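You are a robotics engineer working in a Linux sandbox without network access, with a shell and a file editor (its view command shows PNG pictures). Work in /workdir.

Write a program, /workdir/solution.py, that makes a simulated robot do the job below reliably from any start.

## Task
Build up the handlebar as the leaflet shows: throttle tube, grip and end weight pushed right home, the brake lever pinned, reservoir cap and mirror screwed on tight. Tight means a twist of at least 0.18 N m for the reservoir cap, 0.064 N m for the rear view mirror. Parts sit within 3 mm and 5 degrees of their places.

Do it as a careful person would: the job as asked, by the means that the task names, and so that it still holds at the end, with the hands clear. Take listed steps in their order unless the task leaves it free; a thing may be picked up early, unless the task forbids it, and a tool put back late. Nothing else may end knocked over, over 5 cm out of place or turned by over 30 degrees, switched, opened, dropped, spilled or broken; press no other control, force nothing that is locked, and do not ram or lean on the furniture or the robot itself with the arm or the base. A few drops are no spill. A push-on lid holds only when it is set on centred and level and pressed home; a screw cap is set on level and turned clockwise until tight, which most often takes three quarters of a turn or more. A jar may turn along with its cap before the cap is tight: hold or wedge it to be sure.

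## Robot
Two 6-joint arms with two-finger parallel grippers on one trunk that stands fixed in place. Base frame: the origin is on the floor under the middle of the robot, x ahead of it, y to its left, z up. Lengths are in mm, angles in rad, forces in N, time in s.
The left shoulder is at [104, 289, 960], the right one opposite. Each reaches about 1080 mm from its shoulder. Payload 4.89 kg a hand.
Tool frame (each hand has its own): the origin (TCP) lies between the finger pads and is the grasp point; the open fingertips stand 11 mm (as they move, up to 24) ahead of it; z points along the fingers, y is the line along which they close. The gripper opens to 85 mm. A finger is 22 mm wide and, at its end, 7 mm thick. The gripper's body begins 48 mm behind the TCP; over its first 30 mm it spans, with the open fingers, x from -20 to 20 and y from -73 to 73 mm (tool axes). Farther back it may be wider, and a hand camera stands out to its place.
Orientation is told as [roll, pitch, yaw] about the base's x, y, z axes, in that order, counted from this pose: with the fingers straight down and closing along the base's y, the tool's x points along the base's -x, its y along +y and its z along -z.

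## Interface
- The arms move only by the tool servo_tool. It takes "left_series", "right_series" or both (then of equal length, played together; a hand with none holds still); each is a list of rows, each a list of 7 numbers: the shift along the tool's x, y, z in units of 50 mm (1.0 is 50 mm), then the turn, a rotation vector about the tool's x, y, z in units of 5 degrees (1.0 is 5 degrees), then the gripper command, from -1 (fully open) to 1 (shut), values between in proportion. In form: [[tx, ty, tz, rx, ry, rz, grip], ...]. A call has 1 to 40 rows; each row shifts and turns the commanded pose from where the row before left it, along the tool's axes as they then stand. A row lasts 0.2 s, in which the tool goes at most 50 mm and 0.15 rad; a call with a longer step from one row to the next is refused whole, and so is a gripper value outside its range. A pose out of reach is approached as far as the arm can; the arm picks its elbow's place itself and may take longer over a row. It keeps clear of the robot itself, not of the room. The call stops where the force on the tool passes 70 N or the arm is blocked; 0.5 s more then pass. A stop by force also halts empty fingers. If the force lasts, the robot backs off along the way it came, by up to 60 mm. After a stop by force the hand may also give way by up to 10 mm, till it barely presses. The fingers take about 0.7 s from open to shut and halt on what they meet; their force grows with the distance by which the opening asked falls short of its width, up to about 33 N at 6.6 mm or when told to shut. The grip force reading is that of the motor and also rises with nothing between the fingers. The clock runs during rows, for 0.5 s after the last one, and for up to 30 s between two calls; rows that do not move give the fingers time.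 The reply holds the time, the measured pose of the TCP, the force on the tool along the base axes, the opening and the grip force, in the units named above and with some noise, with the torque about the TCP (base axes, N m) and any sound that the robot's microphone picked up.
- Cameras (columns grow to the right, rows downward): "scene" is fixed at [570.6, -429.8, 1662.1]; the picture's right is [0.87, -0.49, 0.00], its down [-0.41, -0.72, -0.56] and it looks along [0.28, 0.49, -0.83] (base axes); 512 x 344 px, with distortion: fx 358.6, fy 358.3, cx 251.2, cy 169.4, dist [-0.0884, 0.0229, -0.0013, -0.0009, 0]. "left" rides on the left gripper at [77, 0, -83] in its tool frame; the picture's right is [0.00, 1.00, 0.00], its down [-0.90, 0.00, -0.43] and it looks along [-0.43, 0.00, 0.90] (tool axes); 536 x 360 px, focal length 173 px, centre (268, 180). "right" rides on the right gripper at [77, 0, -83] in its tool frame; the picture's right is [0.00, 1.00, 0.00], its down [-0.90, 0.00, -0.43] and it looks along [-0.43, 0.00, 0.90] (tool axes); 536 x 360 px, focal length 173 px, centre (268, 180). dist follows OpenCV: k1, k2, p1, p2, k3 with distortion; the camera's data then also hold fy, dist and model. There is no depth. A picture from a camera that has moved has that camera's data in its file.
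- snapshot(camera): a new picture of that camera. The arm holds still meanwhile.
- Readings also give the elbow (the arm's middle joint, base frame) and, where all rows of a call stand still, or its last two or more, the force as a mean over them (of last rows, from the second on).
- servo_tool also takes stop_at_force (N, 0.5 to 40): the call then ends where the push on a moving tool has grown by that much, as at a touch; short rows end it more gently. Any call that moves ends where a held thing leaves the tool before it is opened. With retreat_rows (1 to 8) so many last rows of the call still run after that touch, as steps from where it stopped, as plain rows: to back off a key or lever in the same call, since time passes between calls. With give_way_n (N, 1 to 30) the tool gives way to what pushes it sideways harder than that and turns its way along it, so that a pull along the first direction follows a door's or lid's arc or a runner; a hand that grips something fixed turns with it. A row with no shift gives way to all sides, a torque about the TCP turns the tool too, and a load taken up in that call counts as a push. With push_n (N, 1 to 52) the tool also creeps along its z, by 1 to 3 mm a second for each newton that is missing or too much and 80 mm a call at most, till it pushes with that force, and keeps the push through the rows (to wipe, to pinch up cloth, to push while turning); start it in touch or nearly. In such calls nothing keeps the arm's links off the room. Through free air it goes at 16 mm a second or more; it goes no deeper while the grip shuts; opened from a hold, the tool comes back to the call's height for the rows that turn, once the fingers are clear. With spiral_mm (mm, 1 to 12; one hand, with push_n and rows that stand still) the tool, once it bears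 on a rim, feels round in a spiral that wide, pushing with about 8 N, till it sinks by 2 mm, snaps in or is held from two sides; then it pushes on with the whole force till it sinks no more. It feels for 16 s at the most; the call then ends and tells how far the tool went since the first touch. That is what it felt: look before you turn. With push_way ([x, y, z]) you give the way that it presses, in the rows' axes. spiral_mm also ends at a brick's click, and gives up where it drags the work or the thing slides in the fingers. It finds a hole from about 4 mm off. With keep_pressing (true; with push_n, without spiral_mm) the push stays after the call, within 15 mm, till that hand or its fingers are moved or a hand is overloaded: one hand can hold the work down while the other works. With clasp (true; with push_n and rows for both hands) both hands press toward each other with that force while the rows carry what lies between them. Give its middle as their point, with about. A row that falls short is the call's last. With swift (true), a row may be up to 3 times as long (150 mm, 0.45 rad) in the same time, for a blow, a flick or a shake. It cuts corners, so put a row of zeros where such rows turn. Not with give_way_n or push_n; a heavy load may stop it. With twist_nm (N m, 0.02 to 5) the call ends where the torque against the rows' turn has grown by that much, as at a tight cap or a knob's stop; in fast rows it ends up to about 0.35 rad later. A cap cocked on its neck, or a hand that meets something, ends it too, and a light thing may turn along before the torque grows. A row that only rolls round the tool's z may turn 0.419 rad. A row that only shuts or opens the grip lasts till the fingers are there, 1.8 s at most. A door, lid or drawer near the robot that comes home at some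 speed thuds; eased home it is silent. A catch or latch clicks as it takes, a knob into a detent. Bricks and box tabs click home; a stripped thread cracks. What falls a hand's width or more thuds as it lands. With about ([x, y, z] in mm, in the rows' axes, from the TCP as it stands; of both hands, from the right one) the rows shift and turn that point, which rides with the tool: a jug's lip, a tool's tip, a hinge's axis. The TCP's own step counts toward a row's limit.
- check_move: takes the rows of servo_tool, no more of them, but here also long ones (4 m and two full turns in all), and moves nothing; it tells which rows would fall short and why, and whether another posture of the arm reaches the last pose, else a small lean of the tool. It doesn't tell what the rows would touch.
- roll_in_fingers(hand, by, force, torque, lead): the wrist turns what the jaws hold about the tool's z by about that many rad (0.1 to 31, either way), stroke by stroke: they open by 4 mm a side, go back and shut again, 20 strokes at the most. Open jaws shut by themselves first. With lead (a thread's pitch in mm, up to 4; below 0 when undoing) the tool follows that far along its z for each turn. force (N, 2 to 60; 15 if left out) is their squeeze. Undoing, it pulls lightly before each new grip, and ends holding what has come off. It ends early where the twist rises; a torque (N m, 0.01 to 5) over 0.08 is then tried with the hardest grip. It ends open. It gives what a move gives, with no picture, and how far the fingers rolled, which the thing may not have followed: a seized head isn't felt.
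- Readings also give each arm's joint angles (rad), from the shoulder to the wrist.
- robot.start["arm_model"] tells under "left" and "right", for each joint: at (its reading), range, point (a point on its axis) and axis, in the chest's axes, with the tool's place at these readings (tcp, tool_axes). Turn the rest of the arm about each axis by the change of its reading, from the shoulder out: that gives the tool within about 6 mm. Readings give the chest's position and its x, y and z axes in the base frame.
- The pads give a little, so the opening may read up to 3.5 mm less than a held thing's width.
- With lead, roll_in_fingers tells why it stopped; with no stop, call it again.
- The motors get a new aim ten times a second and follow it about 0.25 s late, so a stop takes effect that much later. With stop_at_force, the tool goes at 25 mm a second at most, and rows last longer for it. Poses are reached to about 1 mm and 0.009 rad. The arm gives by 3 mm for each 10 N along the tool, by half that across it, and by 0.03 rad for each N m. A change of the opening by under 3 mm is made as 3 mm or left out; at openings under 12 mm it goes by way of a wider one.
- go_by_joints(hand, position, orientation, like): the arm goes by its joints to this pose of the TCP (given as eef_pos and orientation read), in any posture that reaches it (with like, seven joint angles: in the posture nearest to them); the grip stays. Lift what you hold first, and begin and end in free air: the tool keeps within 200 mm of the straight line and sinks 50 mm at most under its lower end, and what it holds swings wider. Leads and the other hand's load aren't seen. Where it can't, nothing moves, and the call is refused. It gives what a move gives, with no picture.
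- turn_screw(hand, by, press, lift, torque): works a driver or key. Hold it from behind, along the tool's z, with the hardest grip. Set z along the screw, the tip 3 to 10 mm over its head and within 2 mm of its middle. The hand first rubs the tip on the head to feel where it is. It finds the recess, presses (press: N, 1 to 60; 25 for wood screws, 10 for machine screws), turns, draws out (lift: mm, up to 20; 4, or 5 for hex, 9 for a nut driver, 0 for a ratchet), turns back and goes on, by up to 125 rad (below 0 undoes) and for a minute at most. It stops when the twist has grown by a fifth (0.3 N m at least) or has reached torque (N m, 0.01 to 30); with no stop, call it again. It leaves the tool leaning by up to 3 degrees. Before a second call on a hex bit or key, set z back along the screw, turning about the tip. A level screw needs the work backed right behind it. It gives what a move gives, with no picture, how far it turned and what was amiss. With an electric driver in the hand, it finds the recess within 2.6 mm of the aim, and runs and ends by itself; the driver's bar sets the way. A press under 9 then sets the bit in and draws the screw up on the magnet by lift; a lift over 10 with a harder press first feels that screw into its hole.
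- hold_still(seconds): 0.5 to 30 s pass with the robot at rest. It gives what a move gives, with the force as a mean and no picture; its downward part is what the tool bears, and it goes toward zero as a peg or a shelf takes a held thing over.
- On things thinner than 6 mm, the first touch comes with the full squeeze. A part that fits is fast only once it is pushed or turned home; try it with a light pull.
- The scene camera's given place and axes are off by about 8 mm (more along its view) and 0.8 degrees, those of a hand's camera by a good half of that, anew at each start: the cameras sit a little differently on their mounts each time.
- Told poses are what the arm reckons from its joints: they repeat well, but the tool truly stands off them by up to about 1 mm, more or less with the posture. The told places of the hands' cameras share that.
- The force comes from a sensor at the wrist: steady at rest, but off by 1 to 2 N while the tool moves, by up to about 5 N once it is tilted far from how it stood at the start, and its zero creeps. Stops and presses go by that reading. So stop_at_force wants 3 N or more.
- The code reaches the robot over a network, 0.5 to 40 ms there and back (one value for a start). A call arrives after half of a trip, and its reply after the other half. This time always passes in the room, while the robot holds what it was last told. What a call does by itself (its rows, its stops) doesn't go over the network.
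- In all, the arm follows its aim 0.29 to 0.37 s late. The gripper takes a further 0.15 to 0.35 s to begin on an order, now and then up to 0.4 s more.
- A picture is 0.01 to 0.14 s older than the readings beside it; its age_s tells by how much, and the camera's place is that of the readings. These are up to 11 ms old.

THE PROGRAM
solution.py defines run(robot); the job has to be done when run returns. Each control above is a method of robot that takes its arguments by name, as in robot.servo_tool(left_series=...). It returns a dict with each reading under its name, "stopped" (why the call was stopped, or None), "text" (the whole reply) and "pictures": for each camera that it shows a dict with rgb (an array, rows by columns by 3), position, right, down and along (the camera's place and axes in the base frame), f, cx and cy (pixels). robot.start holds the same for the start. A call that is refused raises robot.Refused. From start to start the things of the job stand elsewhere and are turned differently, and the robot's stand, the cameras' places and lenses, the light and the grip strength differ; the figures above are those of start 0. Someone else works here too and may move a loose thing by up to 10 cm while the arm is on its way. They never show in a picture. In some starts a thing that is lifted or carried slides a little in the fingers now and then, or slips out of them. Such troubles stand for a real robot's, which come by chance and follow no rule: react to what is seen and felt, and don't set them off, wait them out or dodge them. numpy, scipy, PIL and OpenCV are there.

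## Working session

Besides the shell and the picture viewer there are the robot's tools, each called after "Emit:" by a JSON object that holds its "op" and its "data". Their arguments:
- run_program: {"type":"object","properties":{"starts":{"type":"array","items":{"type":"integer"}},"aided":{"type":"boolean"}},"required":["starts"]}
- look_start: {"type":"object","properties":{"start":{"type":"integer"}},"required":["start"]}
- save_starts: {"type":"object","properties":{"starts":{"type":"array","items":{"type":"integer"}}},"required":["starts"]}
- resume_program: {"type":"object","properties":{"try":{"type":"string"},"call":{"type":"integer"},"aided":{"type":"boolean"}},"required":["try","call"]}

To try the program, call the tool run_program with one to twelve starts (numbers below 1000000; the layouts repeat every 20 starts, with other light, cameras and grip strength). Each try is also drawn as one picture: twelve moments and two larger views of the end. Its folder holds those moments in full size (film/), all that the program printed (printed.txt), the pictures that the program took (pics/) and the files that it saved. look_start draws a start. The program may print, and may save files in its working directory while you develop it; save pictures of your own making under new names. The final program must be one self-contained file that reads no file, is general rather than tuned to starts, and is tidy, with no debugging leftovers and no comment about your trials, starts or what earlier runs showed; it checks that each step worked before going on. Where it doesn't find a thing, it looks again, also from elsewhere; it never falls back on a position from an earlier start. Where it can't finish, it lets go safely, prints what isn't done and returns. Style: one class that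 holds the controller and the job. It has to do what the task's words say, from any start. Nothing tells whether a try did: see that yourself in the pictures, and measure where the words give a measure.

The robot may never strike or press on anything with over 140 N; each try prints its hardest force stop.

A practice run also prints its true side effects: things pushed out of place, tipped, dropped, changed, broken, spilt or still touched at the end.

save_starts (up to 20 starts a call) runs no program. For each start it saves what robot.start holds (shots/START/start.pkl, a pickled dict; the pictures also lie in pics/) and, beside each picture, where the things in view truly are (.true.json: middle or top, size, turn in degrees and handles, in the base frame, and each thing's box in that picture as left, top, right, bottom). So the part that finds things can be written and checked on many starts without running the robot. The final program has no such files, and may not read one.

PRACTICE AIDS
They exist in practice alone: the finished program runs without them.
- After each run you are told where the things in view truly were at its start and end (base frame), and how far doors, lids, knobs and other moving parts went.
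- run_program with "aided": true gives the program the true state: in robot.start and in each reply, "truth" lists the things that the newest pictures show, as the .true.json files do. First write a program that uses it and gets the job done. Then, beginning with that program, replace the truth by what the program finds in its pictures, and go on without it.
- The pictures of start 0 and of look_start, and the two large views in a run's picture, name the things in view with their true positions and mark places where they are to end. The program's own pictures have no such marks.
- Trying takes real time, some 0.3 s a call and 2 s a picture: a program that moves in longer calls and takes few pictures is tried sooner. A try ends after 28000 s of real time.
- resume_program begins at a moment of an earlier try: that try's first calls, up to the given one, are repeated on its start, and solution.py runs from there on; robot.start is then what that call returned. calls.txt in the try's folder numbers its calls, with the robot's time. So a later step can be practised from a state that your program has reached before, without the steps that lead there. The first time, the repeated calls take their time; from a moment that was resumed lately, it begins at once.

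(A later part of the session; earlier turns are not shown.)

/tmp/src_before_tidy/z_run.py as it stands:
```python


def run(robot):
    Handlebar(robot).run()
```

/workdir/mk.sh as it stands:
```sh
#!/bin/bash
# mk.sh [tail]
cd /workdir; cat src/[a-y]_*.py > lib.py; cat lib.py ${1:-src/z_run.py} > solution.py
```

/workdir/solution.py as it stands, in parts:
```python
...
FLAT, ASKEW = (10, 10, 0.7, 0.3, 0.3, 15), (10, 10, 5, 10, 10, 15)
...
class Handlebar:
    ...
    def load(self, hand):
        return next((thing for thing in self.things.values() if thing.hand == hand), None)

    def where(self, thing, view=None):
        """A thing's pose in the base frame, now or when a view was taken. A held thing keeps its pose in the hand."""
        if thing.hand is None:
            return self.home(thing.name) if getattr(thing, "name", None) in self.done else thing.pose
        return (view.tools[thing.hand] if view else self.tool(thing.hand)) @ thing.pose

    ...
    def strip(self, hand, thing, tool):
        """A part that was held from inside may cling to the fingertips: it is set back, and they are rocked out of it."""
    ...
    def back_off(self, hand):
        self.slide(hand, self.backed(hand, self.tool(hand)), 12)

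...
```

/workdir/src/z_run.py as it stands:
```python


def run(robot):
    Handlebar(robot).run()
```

```bash
cd /workdir; cat /tmp/t58.txt | tail -30; ls; diff <(cat final_v2.py) <(./mk.sh >/dev/null 2>&1; cat solution.py); wc -l solution.py final_v2.py
```

```text
[('let_go', np.float64(0.08)), ('let_go', np.float64(0.08)), ('let_go', np.float64(0.09)), ('let_go', np.float64(0.09)), ('let_go', np.float64(0.09)), ('let_go', np.float64(0.09)), ('let_go', np.float64(0.09)), ('let_go', np.float64(0.11)), ('let_go', np.float64(0.12)), ('let_go', np.float64(0.12)), ('let_go', np.float64(0.12)), ('let_go', np.float64(0.13)), ('let_go', np.float64(0.13)), ('let_go', np.float64(0.13)), ('let_go', np.float64(0.13)), ('let_go', np.float64(0.13)), ('let_go', np.float64(0.13)), ('let_go', np.float64(0.13)), ('let_go', np.float64(0.14)), ('let_go', np.float64(0.15)), ('let_go', np.float64(0.16)), ('let_go', np.float64(0.17)), ('let_go', np.float64(0.17)), ('let_go', np.float64(0.18)), ('let_go', np.float64(0.2)), ('take', np.float64(0.06)), ('take', np.float64(0.06)), ('take', np.float64(0.06)), ('take', np.float64(0.06)), ('take', np.float64(0.07)), ('take', np.float64(0.07)), ('take', np.float64(0.07)), ('take', np.float64(0.07)), ('take', np.float64(0.07)), ('take', np.float64(0.07)), ('take', np.float64(0.07)), ('take', np.float64(0.07)), ('take', np.float64(0.07)), ('take', np.float64(0.07)), ('take', np.float64(0.07)), ('take', np.float64(0.07)), ('take', np.float64(0.08)), ('take', np.float64(0.08)), ('take', np.float64(0.08)), ('take', np.float64(0.08)), ('take', np.float64(0.08)), ('take', np.float64(0.08)), ('take', np.float64(0.08)), ('take', np.float64(0.08)), ('take', np.float64(0.09)), ('take', np.float64(0.09)), ('take', np.float64(0.09)), ('take', np.float64(0.09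)), ('take', np.float64(0.09)), ('take', np.float64(0.09)), ('take', np.float64(0.13)), ('take', np.float64(0.14)), ('take', np.float64(0.15))]
c0.py
c1.py
cal9.pkl
dev
ed.py
final_v1.py
final_v2.py
go.sh
l.sh
lg.sh
lib.py
lint.py
log.txt
m0.py
mk.sh
mkcling.sh
o1.py
o2.py
off.py
par.sh
pics
res.py
runs
sh.py
sheet.py
shots
show.py
solution.py
src
start0
t1.py
t10.py
t11.py
t12.py
t13.py
t14.py
t15.py
t16.py
t17.py
t18.py
t19.py
t2.py
t20.py
t21.py
t22.py
t23.py
t24.py
t25.py
t26.py
t27.py
t28.py
t29.py
t3.py
t30.py
t31.py
t32.py
t33.py
t34.py
t35.py
t36.py
t37.py
t38.py
t39.py
t4.py
t40.py
t41.py
t42.py
t43.py
t44.py
t45.py
t46.py
t47.py
t48.py
t49.py
t5.py
t50.py
t51.py
t52.py
t53.py
t54.py
t55.py
t56.py
t57.py
t58.py
t6.py
t7.py
t8.py
t9.py
tab.py
v
1238c1238
<         thing = self.load(hand)
---
>         thing, grasp, tool = self.load(hand), self.grasp[hand], self.tool(hand)
1241,1242c1241,1242
<         if self.grasp[hand]:
<             self.set_fingers(hand, self.grasp[hand].opening)
---
>         if grasp:
>             self.set_fingers(hand, grasp.opening)
1244a1245,1258
>         if thing and grasp.opening < grasp.squeeze:
>             self.strip(hand, thing, tool)
> 
>     def strip(self, hand, thing, tool):
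>         """A part that was held from inside may cling to the fingertips: it is set back, and they are rocked out of it."""
>         for lean in (10, -10, 18, -18):
>             clinging = placed(thing.name, inverse(tool) @ thing.pose, HELD, hand)
>             self.fit([self.snap(hand)], [(clinging, HELD)], (5, 3, 2))
>             if self.score(clinging) < FOUND:
>                 return
>             self.slide(hand, tool, 4, stop_at_force=6)
>             self.slide(hand, shift(Z * 2) @ self.tool(hand) @ twist(Y * lean, Z * fingertip(0)), 4)
>             self.back_off(hand)
>         raise RuntimeError(f"the {thing.name} clings to the fingers")
  1643 solution.py
  1629 final_v2.py
  3272 total
```

```bash
cd /workdir; sed -n 315,340p runs/073_start137/calls.txt | cut -c1-220; cat t58.py; cat mkcling.sh; sed -n 1180,1300p solution.py
```

```text
315 680.7 s snapshot
316 682.9 s servo_tool
317 684.7 s servo_tool
318 684.7 s snapshot
319 689.3 s servo_tool
320 689.3 s snapshot
321 694.1 s servo_tool
322 694.1 s snapshot
323 696.2 s servo_tool
324 699.0 s servo_tool
325 704.8 s servo_tool
326 705.8 s servo_tool
327 707.6 s servo_tool
328 713.4 s servo_tool
329 714.4 s servo_tool
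330 716.2 s servo_tool
331 720.7 s servo_tool
332 722.8 s servo_tool
333 722.8 s snapshot
334 725.6 s servo_tool
335 725.6 s snapshot
336 728.7 s servo_tool
337 728.7 s snapshot
338 735.0 s servo_tool
339 735.0 s snapshot
340 737.0 s servo_tool
exec(open('t19.py').read())
import re
out=[]
for d in sorted(glob.glob('runs/072_*')+glob.glob('runs/067_*')):
    run=d[5:]; L=open(d+'/log.txt').read()
    for m in re.finditer(r'v(\d+) \d+s\] diaphragm (take|let_go)',L):
        i=int(m[1])+(-2 if m[2]=='take' else 1); h,v=load(run,i)
        if h.width(v.camera)>3: continue
        sc=[]
        for g in PARTS['diaphragm'].grasps:
            t=placed('diaphragm',inverse(g.pose),HELD,v.camera); h.fit([v],[(t,HELD)],(5,3,2)); sc.append(h.score(t))
        out.append((m[2],round(max(sc),2)))
print(sorted(out))
cd /workdir; ./mk.sh dev/tail.py; cat dev/cling.py $1 >> solution.py
python3 - <<'P'
s=open('solution.py').read().replace("lens = robot.start[\"pictures\"][\"left\"]","lens = dict(f=172.8,cx=268,cy=180)").replace('robot.start["arm_model"][hand]["point"][0]','(60,SIDE[hand]*420,0)')
open('solution.py','w').write(s)
P
    def take(self, name, plan, views, lower=0):
        """Goes to a part, checks that it is still there, and closes the fingers on it, lower by so much if there is room."""
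        thing, hand, grasp = self.things[name], plan.hand, plan.grasp
        self.uses[hand, id(grasp)] += 1
        if not self.grasp[OTHER[hand]]:
            self.park(OTHER[hand])
        self.set_fingers(hand, grasp.opening)
        self.go(hand, self.backed(hand, plan.tool))
        tool, thing.pose = plan.tool, plan.tool @ inverse(grasp.pose)
        for gap in (12, 0):
            before = carry(thing.pose, thing.middle)
            if not self.confirm(thing, hand, views):
                raise RuntimeError(f"the {name} is no longer where it was seen")
            tool = shift(carry(thing.pose, thing.middle) - before) @ tool
            self.slide(hand, tool @ shift(Z * -gap), stop_at_force=6)
            if (inverse(tool) @ self.tool(hand))[2, 3] < -gap - 3:
                raise RuntimeError(f"the fingers met something before the {name}")
        if lower:
            self.push(hand, -Z, lower, 3, 1)
        self.confirm(thing, hand, views)
        self.close_on(name, hand, grasp)
        if name in ROUND:
            thing.pose = frame(thing.pose[:3, 3], thing.pose[:3, 2], (tool @ inverse(grasp.pose))[:3, 0])
        held = inverse(self.tool(hand)) @ thing.pose
        pinch = carry(held @ grasp.pose, Z * (fingertip(grasp.width) - 5))
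        squared = twist(swing((held @ grasp.pose)[:3, 1], Y), pinch) @ held
        if self.depth_left(name) is None and not self.grasp[OTHER[hand]]:
            self.origin = thing.pose
        thing.hand, thing.pose = hand, shift(Y * -pinch[1]) @ squared

    def lift(self, thing, away=LIFT):
        self.slide(thing.hand, shift(away) @ self.tool(thing.hand), PARTS[thing.name].pace / 3)
        self.check_hold(thing, [self.snap(thing.hand)])

    def check_hold(self, thing, views):
        """Finds how a held part lies in the fingers and, where another hand looks on, where the jig is against it."""
        hand, name = thing.hand, thing.name
        loose = [(self.things["jig"], STEADY), *((view, DRIFT) for view in views[1:])]
        if views[1:]:
            self.fit(views, loose, (7, 4, 2))
        if self.width(hand) > self.grasp[hand].width - 4:
            self.settle([placed(name, thing.pose, slack, hand) for slack in (FIRM, HELD)], views, 5, 0)
            held, pads = self.things[name], Z * fingertip(self.width(hand))
            if held.scores[held.counts > 15].min(initial=1) < SURE:
                slips = product((0, -10, 10), (0, 8), (0, -8, 8, -20, 20, -35, 35))
                poses = [shift(x, 0, z) @ twist(Y * turn, pads) @ thing.pose for x, z, turn in slips]
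                self.settle([placed(name, pose, HELD, hand) for pose in poses], views, 6, self.score(held) + 0.08)
            held = self.things[name]
            if self.score(held) > (0.27 if name == "diaphragm" else 0.2):
                if views[1:]:
                    self.fit(views, [(held, FIRM), *loose], (2, 2))
                if gap_to(held.pose, SHAPES[name], pads + np.mgrid[-11:12:2, :1, -38:1:2].reshape(3, -1).T) < 1:
                    return
                held.pose, held.hand, held.slack = self.where(held), None, ASKEW
        raise RuntimeError(f"the {name} is not in the {hand} hand")

    def let_go(self, hand):
        """Opens the fingers off what they hold and backs the hand away."""
        thing, grasp, tool = self.load(hand), self.grasp[hand], self.tool(hand)
        if thing:
            thing.pose, thing.hand, thing.slack = self.where(thing), None, ASKEW
        if grasp:
            self.set_fingers(hand, grasp.opening)
            self.grasp[hand] = None
        self.back_off(hand)
        if thing and grasp.opening < grasp.squeeze:
            self.strip(hand, thing, tool)

    def strip(self, hand, thing, tool):
        """A part that was held from inside may cling to the fingertips: it is set back, and they are rocked out of it."""
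        for lean in (10, -10, 18, -18):
            clinging = placed(thing.name, inverse(tool) @ thing.pose, HELD, hand)
            self.fit([self.snap(hand)], [(clinging, HELD)], (5, 3, 2))
            if self.score(clinging) < FOUND:
                return
            self.slide(hand, tool, 4, stop_at_force=6)
            self.slide(hand, shift(Z * 2) @ self.tool(hand) @ twist(Y * lean, Z * fingertip(0)), 4)
            self.back_off(hand)
        raise RuntimeError(f"the {thing.name} clings to the fingers")

    def backed(self, hand, tool):
        """A tool pose drawn back along the fingers, by STANDOFF where the arm reaches that."""
        poses = [tool @ shift(Z * -gap) for gap in (STANDOFF, 40, 25)]
        return next((pose for pose in poses if self.spare(hand, [pose]) > 0), poses[-1])

    def back_off(self, hand):
        self.slide(hand, self.backed(hand, self.tool(hand)), 12)

    def bring(self, thing, pose, away):
        """Carries a held part to where it stands off a pose by away."""
        hand, name = thing.hand, thing.name
        grasp = self.grasp[hand]._replace(pose=inverse(thing.pose))
        tool = self.roomiest(name, hand, grasp, self.stations(name, hand, grasp, pose, away), -4)[1]
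        if tool is None:
            raise RuntimeError(f"the {name} cannot be set in as it lies in the fingers")
        self.go(hand, shift(away) @ tool)

    def move_over(self, name, views, least=CLEAR):
        """Lays a part down where and as it can be taken to the jig, and tells whether it could."""
        thing, options = self.things[name], PARTS[name].grasps + MAKESHIFT.get(name, [])
        places = islice(self.resting_places(name), 6) if self.plan(name, [(thing.pose, LIFT)], options, least=least) else []
        for pose in places:
            plan = self.plan(name, [(thing.pose, LIFT), (pose, LIFT)], options, least=least)
            if plan:
                self.take(name, plan, views, 2.5 * (name == "pin"))
                self.lift(thing)
                self.bring(self.things[name], pose, LIFT)
                self.push(plan.hand, -Z, LIFT[2] + 4, 3)
                self.let_go(plan.hand)
                return True
        return False

    def hand_over(self, name, views):
        """Passes a part from one hand to the other, which then holds it as it goes on, and tells whether it could."""
        thing = self.things[name]
        pairs = [pair for giver in HANDS
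                 for pair in product(self.plans(name, (thing.pose, LIFT), PASSING.get(name, []), giver)[:5],
                                     self.plans(name, self.home_stop(name), PARTS[name].grasps, OTHER[giver])[:8])]
        pairs.sort(key=lambda pair: pair[0].cost + pair[1].cost)
        first, second = next(((first, second) for first, second in pairs
                              if self.meeting(name, first.hand, first.grasp, second.grasp)), (None, None))
```

```bash
cd /workdir; sed -n 1300,1643p solution.py
```

```text
                              if self.meeting(name, first.hand, first.grasp, second.grasp)), (None, None))
        if first is None:
            return False
        self.take(name, first, views)
        self.lift(thing)
        held = self.things[name]
        tools = self.meeting(name, first.hand, first.grasp._replace(pose=inverse(held.pose)), second.grasp)
        if tools is None:
            raise RuntimeError(f"the {name} cannot be passed on as it lies in the fingers")
        self.go(first.hand, tools[0])
        views = [self.snap(first.hand)]
        self.check_hold(held, views)
        held, planned = self.things[name], tools[0] @ held.pose
        views.append(self.viewpoint(second.hand, self.spots(held), Z - tools[1][:3, 2]))
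        second.tool = self.where(held) @ inverse(planned) @ tools[1]
        self.things[name] = placed(name, self.where(held), OFFERED)
        try:
            self.take(name, second, views)
        except RuntimeError:
            self.things[name] = held
            raise
        self.let_go(first.hand)
        self.park(first.hand)
        self.check_hold(self.things[name], [self.snap(second.hand)])
        return True

    def shoves(self, name):
        """Ways to push a part toward more room with shut fingertips, the best first: the hand, its way, its pose."""
        points, obstacles = carry(self.things[name].pose, cloud(name)), self.obstacles("left", (name, "right"))
        middle, found = points.mean(0), []
        top = points[np.hypot(*(points - middle)[:, :2].T) < 20, 2].max(initial=middle[2])
        downs = [-Z, *(down for drop in (2, 1, 0.6) for down in ring(Z * -drop, Z, 1, 8))]
        for way in ring(X * 0, Z, 1, 12):
            gaps = [[gap_to(*obstacle, points + way * far + Z * 2) for obstacle in obstacles] for far in (0, 12, 25, 40)]
            stays_on = carry(inverse(self.things["bench"].pose), middle + way * 60)[0] > BENCH_EDGE + 20
            if stays_on and np.min(gaps[1:]) > min(*gaps[0], 0) - 1:
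                for down, roll, depth in product(downs, range(0, 360, 90), (9, 4)):
                    tool = frame(X * 0, down, way) @ twist(Z * roll)
                    tips = carry(tool, hand_points(0))
                    spot = (*middle[:2], max(top - depth, points[:, 2].min() + 3))
                    tool = shift(spot - tips[tips[:, 2] < tips[:, 2].min() + 1].mean(0)) @ tool
                    cost = angle(down, -Z) / 2 + 10 * way[0] - 5 * depth - sum(np.minimum(gaps[-1], 40))
                    found += [(cost, hand, way, tool) for hand in HANDS
                              if self.spare(hand, [shift(way * far) @ tool for far in (-30, 20)]) > 8]
        return [shove[1:] for shove in sorted(found, key=lambda shove: shove[0])]

    def nudge(self, name):
        """Pushes a part that no hand can take a little way."""
        part = [(self.things[name].pose, SHAPES[name])]
        for least, (hand, way, tool) in product((CLEAR, BRUSHING), self.shoves(name)):
            if self.room(hand, [([tool], 0)], [name]) < least:
                continue
            start = next(pose for pose in (shift(-way * far) @ tool for far in range(6, 400, 2))
                         if self.clearance(hand, [pose], 0, part) > 1.5)
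            above, end = self.backed(hand, start), shift(way * 30) @ start
            legs = (self.line(hand, above, start, 12), self.line(hand, start, end, 8), [self.backed(hand, end)])
            if all(self.room(hand, [(poses, 0)], [name]) > least for poses in legs):
                self.park(OTHER[hand])
                self.set_fingers(hand, 0)
                self.go(hand, above)
                if not self.slide(hand, start, stop_at_force=4):
                    self.slide(hand, end, 4, stop_at_force=4)
                self.back_off(hand)
                return
        raise RuntimeError(f"no hand can take the {name} as it lies")

    # ---- Setting parts in

    def push(self, hand, way, length, force, step=3):
        """Moves along a way till the push grows by force, and tells whether it did."""
        return self.slide(hand, shift(unit(way) * length) @ self.tool(hand), step, stop_at_force=force)

    def aligned(self, thing, offset):
        """The tool pose that puts a held part square to its place and off it by offset (in the jig's axes)."""
        home, pose = self.home(thing.name), self.where(thing)
        if thing.name in ROUND:
            home = frame(home[:3, 3], home[:3, 2], pose[:3, 0])
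        return shift(self.things["jig"].pose[:3, :3] @ offset) @ home @ inverse(thing.pose)

    def line_up(self, name):
        """Holds a part ready before its place, watched by both cameras till it stands right."""
        part, hand, jig = PARTS[name], self.things[name].hand, self.things["jig"]
        self.reserved[hand] = [self.aligned(self.things[name], part.ready * 0)]
        mouth = carry(jig.pose, part.home[:3, 3] + part.ready - unit(part.ready) * 8) + ring(X * 0, Z, 7, 12)
        for _ in range(3):
            across = unit(np.cross(Z, (self.tool(hand) @ CAMERA)[:3, 3] - mouth[0]))
            across *= np.sign(across @ (self.shoulders[OTHER[hand]] - mouth[0]))
            toward = jig.pose[:3, :3] @ part.watch if part.watch else across + 0.6 * Z
            views = [self.snap(hand)]
            for turn in (0, SIDE[hand] * 75) if name == "mirror" else (0,):
                with suppress(RuntimeError):
                    views.append(self.viewpoint(OTHER[hand], mouth, carry(twist(Z * turn), toward), 150))
            self.check_hold(self.things[name], views)
            goal, tool = self.aligned(self.things[name], part.ready), self.tool(hand)
            self.slide(hand, goal, 4)
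            if np.linalg.norm((goal - tool)[:3, 3]) < 3 and np.linalg.norm(turn_of(inverse(tool) @ goal)) < 2:
                break
        self.reserved[hand] = []

    def feed(self, name, force, enough):
        """Moves a held part in along its axis till it meets force, and tells whether it is then in far enough.

        Till it is, it feels round the spot where it got deepest.
        """
        hand, axis = self.things[name].hand, self.home(name)[:3, 2]
        deepest, best = np.inf, self.tool(hand)
        for aside in [X * 0, *ring(X * 0, axis, 1.3, 6), *ring(X * 0, axis, 2.2, 5)]:
            if aside.any():
                self.slide(hand, shift(axis * 6) @ self.tool(hand))
                self.slide(hand, shift(axis * ((self.tool(hand) - best)[:3, 3] @ axis) + aside) @ best)
            self.push(hand, -axis, self.offset(name)[0][2] + (-5 - PARTS[name].short if name in SLID else 3), force)
            depth = self.offset(name)[0][2]
            if depth < enough:
                return True
            if depth < deepest - 0.7:
                deepest, best = depth, shift((self.tool(hand) - best)[:3, 3]) @ best
        return False

    def straighten(self, name):
        """Turns a held part that has started along the bar square to it, about its leading end."""
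        thing = self.things[name]
        self.slide(thing.hand, self.aligned(thing, Y * -self.offset(name)[0][2]), 2)

    def seat_lever(self):
        """Lays the lever's eye on the lower jaw and moves it into the corner of the perch, where the holes meet."""
        hand, axes = self.things["lever"].hand, self.things["jig"].pose[:3, :3]
        for axis, way, force in ((2, -1, 3), (1, 1, 7), (0, -1, 4)):
            for _ in range(2):
                self.push(hand, way * axes[:, axis], abs(self.offset("lever")[0][axis]) + 4, force, 2)
                if way * self.offset("lever")[0][axis] > -1:
                    break
            if abs(self.offset("lever")[0][axis]) > 2.5:
                self.slide(hand, shift(axes @ (1, -30 - self.offset("lever")[0][1], 0.5)) @ self.tool(hand), 4)
                return False
            if axis == 2:
                self.slide(hand, shift(Z * 0.4) @ self.tool(hand))
        return True

    def set_in(self, name):
        """Carries a held part to the jig and sets it in, lining it up anew if it does not go."""
        hand = self.things[name].hand
        self.bring(self.things[name], *self.home_stop(name))
        for _ in range(3):
            self.line_up(name)
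            ready = self.tool(hand)
            if self.seat_lever() if name == "lever" else self.feed(name, *ENTRY[name]):
                return
            self.slide(hand, ready, 4)
        raise RuntimeError(f"the {name} does not go in")

    def push_home(self, name):
        """Pushes a held part along the bar till it stops, the last bit slowly."""
        hand, axis = self.things[name].hand, self.home(name)[:3, 2]
        if self.offset(name)[1] > 2:
            self.straighten(name)
        depth = self.offset(name)[0][2]
        if depth < 7 or not self.push(hand, -axis, depth - 5, 16):
            self.push(hand, -axis, 16, 13, 1)

    def fetch(self, name, views):
        """Takes a part from where it is, be that part way in, and brings it home, or else to a better place."""
        thing, started = self.things[name], self.depth_left(name) is not None
        away = self.things["jig"].pose[:3, :3] @ (PARTS[name].ready * (1, 1, name != "lever")) if started else LIFT
        on_bar = started and name in SLID
        rest_of_way = (self.home(name) - thing.pose)[:3, 3]
        stops = [(thing.pose, rest_of_way)] if on_bar else [(thing.pose, away), self.home_stop(name)]
        for least in (CLEAR, BRUSHING):
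            plan = self.plan(name, stops, PUSHING.get(name) if on_bar else None, least=least)
            if plan:
                self.take(name, plan, views)
                if not on_bar:
                    self.lift(thing, away)
                break
            if self.move_over(name, views, least):
                return
            if least == CLEAR and self.hand_over(name, views):
                break
        else:
            self.nudge(name)
            return
        if not on_bar:
            self.set_in(name)
        if on_bar or name in SLID and not PARTS[name].short:
            self.push_home(name)
        self.let_go(self.things[name].hand)

    def press(self, name):
        """Presses a part that has started on its way down, with shut fingertips."""
        thing, top = self.things[name], Z * cloud(name)[:, 2].max()
        spot = carry(thing.pose, top * (name != "diaphragm") + Z * 3 * (name == "diaphragm")) + Z * (fingertip(0) + 12)
        obstacles = self.obstacles("left", (name, "right"))
        tools = [(self.spare(hand, [tool]) + 5 * self.clearance(hand, [shift(Z * -14) @ tool], 0, obstacles), hand, tool)
                 for hand in HANDS for tool in (shift(spot) @ twist(Z * yaw) @ DOWN for yaw in range(0, 360, 45))]
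        _, hand, tool = max(tools, key=lambda choice: choice[0])
        self.park(OTHER[hand])
        self.set_fingers(hand, 0)
        self.go(hand, tool)
        self.push(hand, -Z, 16 + self.depth_left(name), 12, 1.5)
        self.back_off(hand)

    # ---- Screwing parts tight

    def screw(self, name, views):
        """Takes a part that stands on its thread straight from above and turns it till it is tight."""
        pose = self.things[name].pose
        plan = self.plan(name, [(twist(swing(pose[:3, 2], Z), pose[:3, 3]) @ pose, LIFT, 0)])
        if plan is None:
            raise RuntimeError(f"no hand reaches the {name} from above")
        if name == "cap":
            self.screw_cap(plan, views)
        else:
            self.screw_mirror(plan, views)
        self.tight.add(name)

    def screw_cap(self, plan, views):
        """Rolls the cap in the fingers till it is tight; one that got tight short of its place is undone first."""
        hand, cap = plan.hand, self.things["cap"]
        self.take("cap", plan, views)
        cap.pose, cap.hand = self.home("cap"), None
        if "cap" in self.tight:
            self.tight.remove("cap")
            self.call(self.robot.roll_in_fingers, hand=hand, by=-8, force=40, lead=-2.4)
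            self.push(hand, -Z, 10, 4)
        for _ in range(4):
            stopped = self.call(self.robot.roll_in_fingers, hand=hand, by=8, force=25, torque=0.3, lead=2.4)
            self.opening[hand] = self.width(hand)
            if "torque" in (stopped or ""):
                self.let_go(hand)
                return
        raise RuntimeError("the cap does not get tight")

    def raised(self, hand, tool):
        """A tool pose lifted over the mirror, leaning as far toward the shoulder as the arm needs to reach it."""
        axis = unit(np.cross(tool[:3, 3] - self.shoulders[hand], Z))
        poses = [shift(Z * (52 + 0.7 * lean)) @ twist(axis * lean, tool[:3, 3]) @ tool for lean in range(0, 21, 4)]
        return next((pose for pose in poses if self.spare(hand, [pose]) > 10), poses[-1])

    def screw_mirror(self, plan, views):
        """Turns the mirror by its head in half turns; between them the open hand rises over it and rolls back."""
        hand, mirror, stem = plan.hand, self.things["mirror"], self.home("mirror")[:3, 3]
        self.take("mirror", plan, views)
        tool = self.tool(hand)
        for _ in range(12):
            room = int(np.clip(150 - self.posture(hand, tool)[1], 2, 180))
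            stroke = [twist(Z * -turn, stem) @ tool for turn in range(2, room + 1, 2)]
            if self.follow(hand, stroke, twist_nm=0.12):
                self.follow(hand, [self.tool(hand) @ twist(Z * 0.2 * step) for step in (1, 2, 3, 3, 3)])
                if abs(self.reply[hand + "_moment"][2]) > 0.12:
                    self.let_go(hand)
                    return
                tool = self.tool(hand)
                continue
            tool = twist(Z * 180, stem) @ stroke[-1]
            self.set_fingers(hand, 60)
            self.slide(hand, self.raised(hand, stroke[-1]), 12)
            self.slide(hand, self.raised(hand, tool), 45)
            self.slide(hand, tool, stop_at_force=6)
            mirror.pose = inverse(tool) @ stroke[-1] @ mirror.pose
            self.close_on("mirror", hand, plan.grasp)
        raise RuntimeError("the mirror does not get tight")

    # ---- The job

    def free(self, hand):
        """Frees a hand after a step that went wrong, laying down what it may still hold."""
        thing, self.reserved[hand] = self.load(hand), []
        if thing and self.depth_left(thing.name) is None and self.width(hand) > self.grasp[hand].width - 4:
            self.set_fingers(hand, self.grasp[hand].squeeze)
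            for pose in [*islice(self.resting_places(thing.name), 3), self.origin]:
                with suppress(RuntimeError):
                    self.bring(thing, pose, LIFT)
                    break
            self.push(hand, -Z, lowest(thing.name, inverse(self.things["board"].pose) @ self.where(thing)) - BENCH + 4, 3)
        if self.grasp[hand] or self.clearance(hand, [self.tool(hand)], self.width(hand), self.obstacles(hand)) < 15:
            self.let_go(hand)

    def clear_hands(self):
        """Frees and parks both hands, one that holds a part last."""
        for hand in sorted(HANDS, key=lambda side: (self.load(side) is not None, self.grasp[side] is not None)):
            with suppress(RuntimeError):
                self.free(hand)
                self.park(hand)

    @contextmanager
    def attempt(self):
        """Clears the hands after a step that went wrong, and gives up where the same keeps going wrong."""
        try:
            yield
        except RuntimeError as trouble:
            self.troubles[str(trouble)] += 1
            if self.troubles[str(trouble)] > 5:
                raise
            print(f"Trying anew: {trouble}.")
            self.clear_hands()

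    def lay_pin_ready(self):
        """A pin that lies behind the bar is moved to a handy place before the lever is in the way."""
        for _ in range(5):
            with self.attempt():
                views = self.locate("pin")
                pose = inverse(self.things["board"].pose) @ self.things["pin"].pose
                if angle(pose[:3, 2], Z) < 20 or pose[0, 3] < -60:
                    return
                if not any(self.move_over("pin", views, least) for least in (CLEAR, BRUSHING)):
                    self.nudge("pin")

    def build(self, name):
        """Gets one part into its place, going by what it finds each time that it looks."""
        last = None
        for _ in range(16):
            with self.attempt():
                views = self.locate(name)
                started = self.depth_left(name) is not None
                if self.seated(name) and name not in SCREWED - self.tight:
                    self.done.add(name)
                    return
                if started and name in SCREWED and (name in self.tight or self.offset(name)[1] < 4.5):
                    self.screw(name, views)
                elif started and name in ("pin", "diaphragm", "plate") and last != "press":
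                    last = "press"
                    self.press(name)
                elif name == "pin" and not started and last == "fetch":
                    last = "check the lever"
                    self.done.discard("lever")
                    self.build("lever")
                else:
                    last = "fetch"
                    self.fetch(name, views)
        raise RuntimeError(f"the {name} is not in its place")

    def run(self):
        try:
            self.survey()
            for name in PARTS:
                if name == "lever":
                    self.lay_pin_ready()
                self.build(name)
        except RuntimeError as trouble:
            print(f"Stopped: {trouble}. Not done: {', '.join(name for name in PARTS if name not in self.done)}.")
        self.clear_hands()


def run(robot):
    Handlebar(robot).run()
```

```bash
cd /workdir; grep -n "def set_fingers" -A32 solution.py; cat dev/cling.py; ls runs | tail -5; cat runs/074*/calls.txt | tail -12; grep -n '"diaphragm"' solution.py | head -20
```

```text
494:    def set_fingers(self, hand, opening):
495-        """Waits till the fingers are at an opening or press on something; if they stall nearly shut, they get a run-up."""
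496-        for order in (opening, opening, opening or 12, opening, opening):
497-            self.opening[hand] = order
498-            self.follow(hand, [self.tool(hand)] * 2)
499-            there = opening > 0 and abs(self.width(hand) - opening) < 1.5
500-            if order == opening and (there or self.reply[hand + "_finger_force"] > 1):
501-                return
502-
503-    def slide(self, hand, goal, step=10, **options):
504-        """Moves straight to a pose and tells whether something stopped the tool on the way."""
505-        poses = self.line(hand, self.tool(hand), goal, step)
506-        return bool(self.follow(hand, poses + poses[-1:], **options))
507-
508-    # ---- Reach and clearance
509-
510-    def posture(self, hand, tool):
511-        """For a tool pose: the reach to spare (below 0 if there is none), the wrist's roll and the arm's joints."""
512-        shoulder, offset, axis = self.shoulders[hand], -SIDE[hand] * ARM_OFFSET, tool[:3, 2]
513-        wrist = tool[:3, 3] - WRIST * axis
514-        x, y, _ = wrist - shoulder
515-        heading = np.arctan2(y, x) - np.arcsin(offset / max(np.hypot(x, y), ARM_OFFSET))
516-        aside = np.array([-np.sin(heading), np.cos(heading), 0])
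517-        bend = np.cross(axis, aside)
518-        knuckle = wrist - KNUCKLE * unit(bend)
519-        line = knuckle - offset * aside - shoulder
520-        span = np.linalg.norm(line)
521-        along = (span + (UPPER_ARM ** 2 - FOREARM ** 2) / span) / 2
522-        rise = np.sqrt(max(UPPER_ARM ** 2 - along ** 2, 0))
523-        elbow = shoulder + (along * line + rise * np.cross(line, aside)) / span
524-        roll = np.degrees(np.arctan2(bend @ tool[:3, 1], -bend @ tool[:3, 0]))
525-        spare = min(UPPER_ARM + FOREARM - 6 - span, span - 260, 4 * (170 - abs(roll)),
526-                    300 * (np.linalg.norm(bend) - 0.3), 300 * (0.15 - axis[2]))

def run(robot):
    h = Dev(Spy(robot)); h.robot.moved = 0; B = shift(803.5, 170, 754); hand = 'left'
    h.things.update({n: placed(n, B) for n in ('board', 'bench', 'holders', 'jig')})
    g = PARTS['diaphragm'].grasps[1]; T = h.tool(hand); h.grasp[hand] = g; h.opening[hand] = g.squeeze
    g = min(PARTS['diaphragm'].grasps, key=lambda g: angle((T @ inverse(g.pose))[:3, 2], Z)); h.grasp[hand] = g
    h.things['diaphragm'] = placed('diaphragm', inverse(g.pose), HELD, hand); h.cur = 'diaphragm'
    print('start', T[:3, 3], T[:3, 2], h.width(hand), h.reply['left_finger_force'], h.force(hand), h.offset('diaphragm'))
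    f0, s0 = h.follow, h.score
    def follow(hand, poses, **k):
        r = f0(hand, poses, **k); print(f"  {h.reply['time_s']:.1f} order {h.opening[hand]} z {h.tool(hand)[2, 3]:.1f} w {h.width(hand)} ff {h.reply['left_finger_force']} F {h.force(hand)}", (r or '')[:30]); return r
    def score(t):
        print('score', round(s0(t), 2), t.counts, h.robot.truth.get('diaphragm', (0, {}))[1].get('centre')); return s0(t)
    h.follow, h.score = follow, score
    try: EXPERIMENT(h, hand)
    except Exception: print(traceback.format_exc()[-400:])
def EXPERIMENT(h, hand): h.let_go(hand)
073_start140
073_start141
073_start142
073_start143
074_start137
316 682.9 s servo_tool
317 684.7 s servo_tool
318 684.7 s snapshot
319 689.3 s servo_tool
320 689.3 s snapshot
321 694.1 s servo_tool
322 694.1 s snapshot
323 696.2 s servo_tool
324 699.0 s servo_tool
325 700.8 s servo_tool
326 701.8 s servo_tool
327 701.8 s snapshot
268:    "diaphragm": [turned("black", (9, 19.7), (11.6, 19.7)), turned("black", (0, 15), (2, 17), (9, 17))],
360:    "diaphragm": Part(shift(RESERVOIR + Z * 107), Z * 27, 8, None, 25, None,
370:ENTRY = {"tube": (6, 115), "grip": (6, 105), "weight": (6, 22), "pin": (4, 13.5), "diaphragm": (12, 5.5),
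374:             "diaphragm": grasps(Z * 8, -Z, (X,), (52, 33, 36), (4,), (0, 25, 40), 60),
382:           "diaphragm": grasps(Z * 3, Z, (X,), (47, 31, 32), (4,), (0, 25)),
389:ROUND = {"tube", "grip", "weight", "pin", "diaphragm", "plate", "cap"}
410:         "cap": DISC_RESTS, "diaphragm": DISC_RESTS + UPSIDE_DOWN, "plate": DISC_RESTS + UPSIDE_DOWN,
1043:        for name in ("grip", "tube", "weight", "lever", "mirror", "cap", "diaphragm", "plate", "pin"):
1228:            if self.score(held) > (0.27 if name == "diaphragm" else 0.2):
1489:        spot = carry(thing.pose, top * (name != "diaphragm") + Z * 3 * (name == "diaphragm")) + Z * (fingertip(0) + 12)
1618:                elif started and name in ("pin", "diaphragm", "plate") and last != "press":
```

```bash
cd /workdir; sed -n 352,386p solution.py; cat > /tmp/x1.py <<'P'
def EXPERIMENT(h, hand):
    thing, tool = h.load(hand), h.tool(hand)
    thing.pose, thing.hand, thing.slack = h.where(thing), None, ASKEW
    h.opening[hand] = 0; h.grasp[hand] = None
    h.back_off(hand)
    h.strip(hand, thing, tool)
P
bash mkcling.sh /tmp/x1.py
```

```text
    "grip": Part(frame((0, 3.7, 80), -Y, Z), Y * -134, 40, frame((-95, 289.5, 32), -Y, Z), 25, (-1, 0.4, 0.6), BY_THE_WALL),
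    "weight": Part(frame((0, -84.6, 80), -Y, Z), Y * -49, 0, frame((-115, -66, 22), -Y, Z), 25, (-1, 0.4, 0.6),
                   grasps(Z * 46, -X, (-Z, Z), (46, 0, 30), (11,), (0, 20, 35))),
    "lever": Part(shift(PIVOT), np.array([2, -30, 12]), 0, shift(95, -166, 16), 25, (-0.3, 0.8, 0.8),
                  grasps((18.2, -46, 0), -Z, (BLADE, -BLADE), (26, 0, 11), (9, 3), (0, 15, 30, 45))),
    "pin": Part(shift(PIVOT - Z * 11), Z * 32, 11, None, 25, None,
                grasps(Z * 27, -Z, (X,), (22, 0, 13), (5,), (0, 20, 35))
                + grasps(Z * 26, -X, (Z, -Z), (22, 0, 13), (3.6,), (0, 15, 25, 35, 45, 52), edge=30)),
    "diaphragm": Part(shift(RESERVOIR + Z * 107), Z * 27, 8, None, 25, None,
                      grasps(Z * 6, -Z, (X,), (0, 10.5, 11), (3,), (0, 8, 15))),
    "plate": Part(shift(RESERVOIR + Z * 111.5), Z * 25, 6, None, 25, None,
                  grasps(Z * 9.5, -Z, (X,), (50, 0, 38), (4.5, 3), (0, 12, 25, 40))),
    "cap": Part(shift(RESERVOIR + Z * 107.5), Z * 28, 4.5, None, 25, None,
                grasps(Z * 10, -Z, (X,), (63, 0, 50), (5.5,), (0, 12, 25, 40))),
    "mirror": Part(shift(BOSS + Z * 102), Z * 24, 4, shift(125, 290, 1), 25, None,
                   grasps(Z * 128, -Z, (Y, -Y), (40, 0, 16), (17,), (0, 10, 20, 30, 45, 55))),
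}
# The push with which a part is fed in, and how far from home it must then be at the most.
ENTRY = {"tube": (6, 115), "grip": (6, 105), "weight": (6, 22), "pin": (4, 13.5), "diaphragm": (12, 5.5),
         "plate": (4, 8.5), "cap": (4, 7), "mirror": (4, 7)}
# Grasps that serve only to move a part to a better place.
MAKESHIFT = {"grip": grasps((19.3, 0, 2), -X, (Y, -Y), (16, 0, 4), (2,), (0,), 20),
             "diaphragm": grasps(Z * 8, -Z, (X,), (52, 33, 36), (4,), (0, 25, 40), 60),
             "pin": grasps(Z * 26, -X, (Z, -Z), (17, 0, 13), (2.4,), (0, 15, 25, 35), 50, 30)
             + grasps(Z * 15.8, -X, (Y, -Y), (41, 0, 32), (3.6,), (0, 15, 25, 30), 60, 30)
             + [grasp for grasp in grasps(Z * 11, -X, (Z, -Z), (15, 0, 6), (3.6,), (15, 25, 32), 80, 30)
                if grasp.pose[2, 2] < 0]}
# Grasps from which the other hand can take over a part that lies the wrong way up.
PASSING = {"lever": [grasp for down in ring(X * 0, Y, 1, 8)
                     for grasp in grasps((20.8, -88, 0), down, (Y, -Y), (26, 0, 10), (3.5,), (0, 30))],
           "diaphragm": grasps(Z * 3, Z, (X,), (47, 31, 32), (4,), (0, 25)),
           "plate": grasps(Z * 3, Z, (X,), (36, 0, 24), (3.5,), (0, 25)),
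           "cap": grasps(Z * 4, Z, (X,), (63, 0, 50), (4,), (0, 25)),
           "mirror": [grasp for down in ring(X * 0, Z, 1, 8)
                      for grasp in grasps(Z * 72, down, (Z, -Z), (24, 0, 9.5), (4,), (0, 25))]}
```

Emit:
{"op": "resume_program", "data": {"try": "073_start137", "call": 329, "aided": true}}

```text
start 137: the program ran to its end; ended at 724 s after 6 calls; force stops 0; side effects: none; picture: runs/075_start137/film.png
truly, at the start (base frame, mm): throttle tube middle [709.0, -88.0, 782.0], turned -39.0 degrees; rubber grip middle [709.0, 400.0, 786.0], turned -119.0 degrees; bar end weight middle [689.0, 74.0, 776.0], turned -93.0 degrees; brake lever middle [911.0, -65.0, 770.0], turned -90.0 degrees; pivot pin middle [962.0, 12.0, 760.0], turned 13.0 degrees; rubber diaphragm middle [858.0, 494.0, 760.0], turned -73.0 degrees; diaphragm plate middle [932.0, 330.0, 759.0], turned 178.0 degrees; reservoir cap middle [842.0, 380.0, 763.0], turned 90.0 degrees; rear view mirror middle [929.0, 465.0, 835.0], turned -90.0 degrees; handlebar middle [819.0, 196.0, 812.0], turned -90.0 degrees
truly, at the end (base frame, mm): throttle tube middle [804.0, 117.0, 833.0], turned 156.0 degrees; rubber grip middle [804.0, 114.0, 833.0], turned 137.0 degrees; bar end weight middle [804.0, 55.0, 833.0], turned 90.0 degrees; brake lever middle [855.0, 150.0, 832.0], turned -91.0 degrees; pivot pin middle [844.0, 220.0, 839.0], turned 75.0 degrees; rubber diaphragm middle [849.0, 280.0, 867.0], turned -72.0 degrees; diaphragm plate middle [932.0, 330.0, 759.0], turned 178.0 degrees; reservoir cap middle [842.0, 380.0, 763.0], turned 90.0 degrees; rear view mirror middle [929.0, 465.0, 835.0], turned -90.0 degrees; handlebar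 middle [819.0, 196.0, 812.0], turned -90.0 degrees; handlebar board middle [804.0, 170.0, 761.0], turned -90.0 degrees; handlebar leaflet middle [1140.0, 234.0, 873.0], turned -87.0 degrees
start [848.7 279.9 888.2] [-0.  0. -1.] 0.0 0.0 [ 0.6 -0.2  0.2] (array([ 1.2, -0.2,  0.2]), np.float64(0.543554756923746))
  716.2 order 0 z 941.2 w 0.0 ff 0.0 F [-0.1 -0.6 -0.9] 
score 0.58 [73.] [849.0, 280.0, 920.0]
  720.0 order 0 z 888.1 w 0.0 ff 0.2 F [ 0.4 -0.3 -0.6] 
  721.8 order 0 z 890.2 w 0.0 ff 0.0 F [ 0.5 -0.7 -0.5] 
  723.6 order 0 z 943.1 w 0.0 ff 18.2 F [ 0.1 -0.5 -1.3] 
score 0.08 [70.] [849.0, 280.0, 867.0]
```

```bash
cd /workdir; ls runs/075_start137/pics runs/075_start137/film | head -30; grep -n "def close_views" -B2 -A22 solution.py; grep -n "def locate" -A48 solution.py; grep -n "def viewpoint" -A36 solution.py
```

```text
runs/075_start137/film:
00_696s.png
01_696s.png
02_696s.png
03_696s.png
04_696s.png
05_696s.png
06_724s.png
07_724s.png
08_724s.png
09_724s.png
10_724s.png
11_724s.png

runs/075_start137/pics:
376_left.json
376_left.png
380_left.json
380_left.png
1093-        return self.settle(guesses, views, 5, FAINT)
1094-
1095:    def close_views(self, points):
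1096-        """Views of some points from three sides, by the hand that is nearer to them."""
1097-        hand = min(HANDS, key=lambda side: np.linalg.norm(self.shoulders[side] - points.mean(0)))
1098-        self.park(OTHER[hand])
1099-        gap = 130 + np.ptp(points, axis=0).max() / 2
1100-        outward = SIDE[hand] * Y
1101-        return [self.viewpoint(hand, points, toward, gap, -X)
1102-                for toward in (Z - 0.9 * X - 0.3 * outward, Z + 0.2 * X, Z + outward)]
1103-
1104-    def locate(self, name):
1105-        """Looks closely at a part where it was last seen, and all over the bench if it is not there. Gives the views."""
1106-        vain = []
1107-        for round_ in range(1, 8):
1108-            if name not in self.things and not self.scan(name, self.overview(round_), vain):
1109-                continue
1110-            known = self.things[name]
1111-            middle = carry(known.pose, known.middle)
1112-            views = self.close_views(self.spots(known))
1113-            self.settle([placed(name, known.pose, known.slack), *self.on_jig(name, middle)], views, 5, 0)
1114-            if self.depth_left(name) is None or self.score(self.things[name]) < FOUND:
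1115-                extent = 60 + np.ptp(cloud(name), axis=0).max()
1116-                guesses = [self.things[name], placed(name, self.things[name].pose),
1117-                           *self.search(name, views, middle, (extent, extent), 3)]
1104:    def locate(self, name):
1105-        """Looks closely at a part where it was last seen, and all over the bench if it is not there. Gives the views."""
1106-        vain = []
1107-        for round_ in range(1, 8):
1108-            if name not in self.things and not self.scan(name, self.overview(round_), vain):
1109-                continue
1110-            known = self.things[name]
1111-            middle = carry(known.pose, known.middle)
1112-            views = self.close_views(self.spots(known))
1113-            self.settle([placed(name, known.pose, known.slack), *self.on_jig(name, middle)], views, 5, 0)
1114-            if self.depth_left(name) is None or self.score(self.things[name]) < FOUND:
1115-                extent = 60 + np.ptp(cloud(name), axis=0).max()
1116-                guesses = [self.things[name], placed(name, self.things[name].pose),
1117-                           *self.search(name, views, middle, (extent, extent), 3)]
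1118-                self.settle(guesses, views, 4, 0)
1119-                score = self.score(self.things[name])
1120-                if score < SURE - 0.05:
1121-                    self.settle(self.tumble(name, views, middle, (extent, extent), 3), views, 4, score + 0.1)
1122-                if self.score(self.things[name]) < FOUND:
1123-                    del self.things[name]
1124-                    vain.append(middle)
1125-                    continue
1126-            thing = self.things[name]
1127-            if self.depth_left(name) is not None:
1128-                drifts = [(view, DRIFT) for view in views[1:]]
1129-                self.fit(views, [(thing, thing.slack), (self.things["jig"], STEADY), *drifts], (3, 2, 2))
1130-            if np.linalg.norm(carry(thing.pose, thing.middle) - middle) < 30:
1131-                return views
1132-        raise RuntimeError(f"the {name} is nowhere to be seen")
1133-
1134-    def spots(self, thing):
1135-        points = cloud(thing.name)
1136-        return carry(self.where(thing), points[::len(points) // 40 + 1])
1137-
1138-    def on_jig(self, name, near):
1139-        """Guesses at a part that is at home or on its way in, if that is near."""
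1140-        home, way = self.home(name), self.things["jig"].pose[:3, :3] @ PARTS[name].ready
1141-        if np.linalg.norm(home[:3, 3] - near) > 260:
1142-            return []
1143-        way = way * (1, 1, name != "lever")
1144-        parts = np.arange(0, np.linalg.norm(way) - 10, 8)
1145-        rest, slack = (home @ twist(X * 2), IN_JAWS) if name == "lever" else (home, ON_BAR if name in SLID else IN_BORE)
1146-        yaws = range(0, 360, 30 if name == "mirror" else 360)
1147-        return [placed(name, shift(unit(way) * part) @ rest @ twist(Z * yaw), slack) for part, yaw in product(parts, yaws)]
1148-
1149-    def offset(self, name, pose=None):
1150-        """How far a part is from its place, in the axes of that place, and by how many degrees it is askew."""
1151-        error = inverse(self.home(name)) @ (self.where(self.things[name]) if pose is None else pose)
1152-        return error[:3, 3], angle(error[:3, 1], Y) if name == "lever" else angle(error[:3, 2], Z)
753:    def viewpoint(self, hand, points, toward, gap=170, side=None):
754-        """Takes a view of points from gap mm off, as near to the direction toward as reach, room and sight allow."""
755-        target, obstacles = points.mean(0), self.obstacles(hand)
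756-        blinds = [(pose, shape) for pose, shape in obstacles if gap_to(pose, shape, target) > 0]
757-        side = self.tool(hand)[:3, 0] if side is None else side
758-        ways = [unit(toward), Z, *(way for lean in np.radians((20, 35, 50, 65, 75))
759-                                   for way in ring(Z * np.cos(lean), Z, np.sin(lean), 12))]
760-        rolls = {roll: twist(Z * roll) @ twist(Y * 8) @ shift(-CAMERA[:3, 3]) for roll in range(-180, 180, 30)}
761-        choices = []
762-        for way in ways:
763-            cost = angle(way, toward) + 150 * hidden(target + way * gap, points, blinds).mean()
764-            for far in (1, 1.4, 1.9):
765-                eye = frame(target + way * gap * far, -way, side + 1e-3)
766-                choices += [(cost + 60 * far + abs(roll) / 4, eye @ tool) for roll, tool in rolls.items()]
767-        tools = (tool for _, tool in sorted(choices, key=lambda choice: choice[0]) if tool[2, 2] < -0.15
768-                 and self.spare(hand, [tool]) > 10 and self.clearance(hand, [tool], self.width(hand), obstacles) >= 25)
769-        for tool in islice(tools, 6):
770-            way = self.route(hand, tool)
771-            if way:
772-                self.go(hand, tool, way)
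773-                return self.snap(hand)
774-        raise RuntimeError(f"the {hand} hand finds no place to look from")
775-
776-    # ---- Finding things
777-
778-    def sight_map(self, view, scenery, colour=None):
779-        """For every second pixel of a view, how far it sees."""
780-        rows, columns = np.mgrid[:view.rgb.shape[0]:2, :view.rgb.shape[1]:2] + 0.5
781-        ways = np.stack([columns - self.lens["cx"], rows - self.lens["cy"], np.full(rows.shape, self.lens["f"])], -1)
782-        eye = self.eye(view)
783-        ways = (ways / np.linalg.norm(ways, axis=-1, keepdims=True)).reshape(-1, 3) @ eye[:3, :3].T
784-        return cv2.erode(sight(eye[:3, 3], ways, scenery, colour).reshape(rows.shape).astype(np.float32), None)
785-
786-    def gather(self, points, layers):
787-        """The sum of what some views' maps show at points, and the number of the views that see them."""
788-        total, count = np.zeros((2, *points.shape[:-1]))
789-        for view, image, sights in layers:
```

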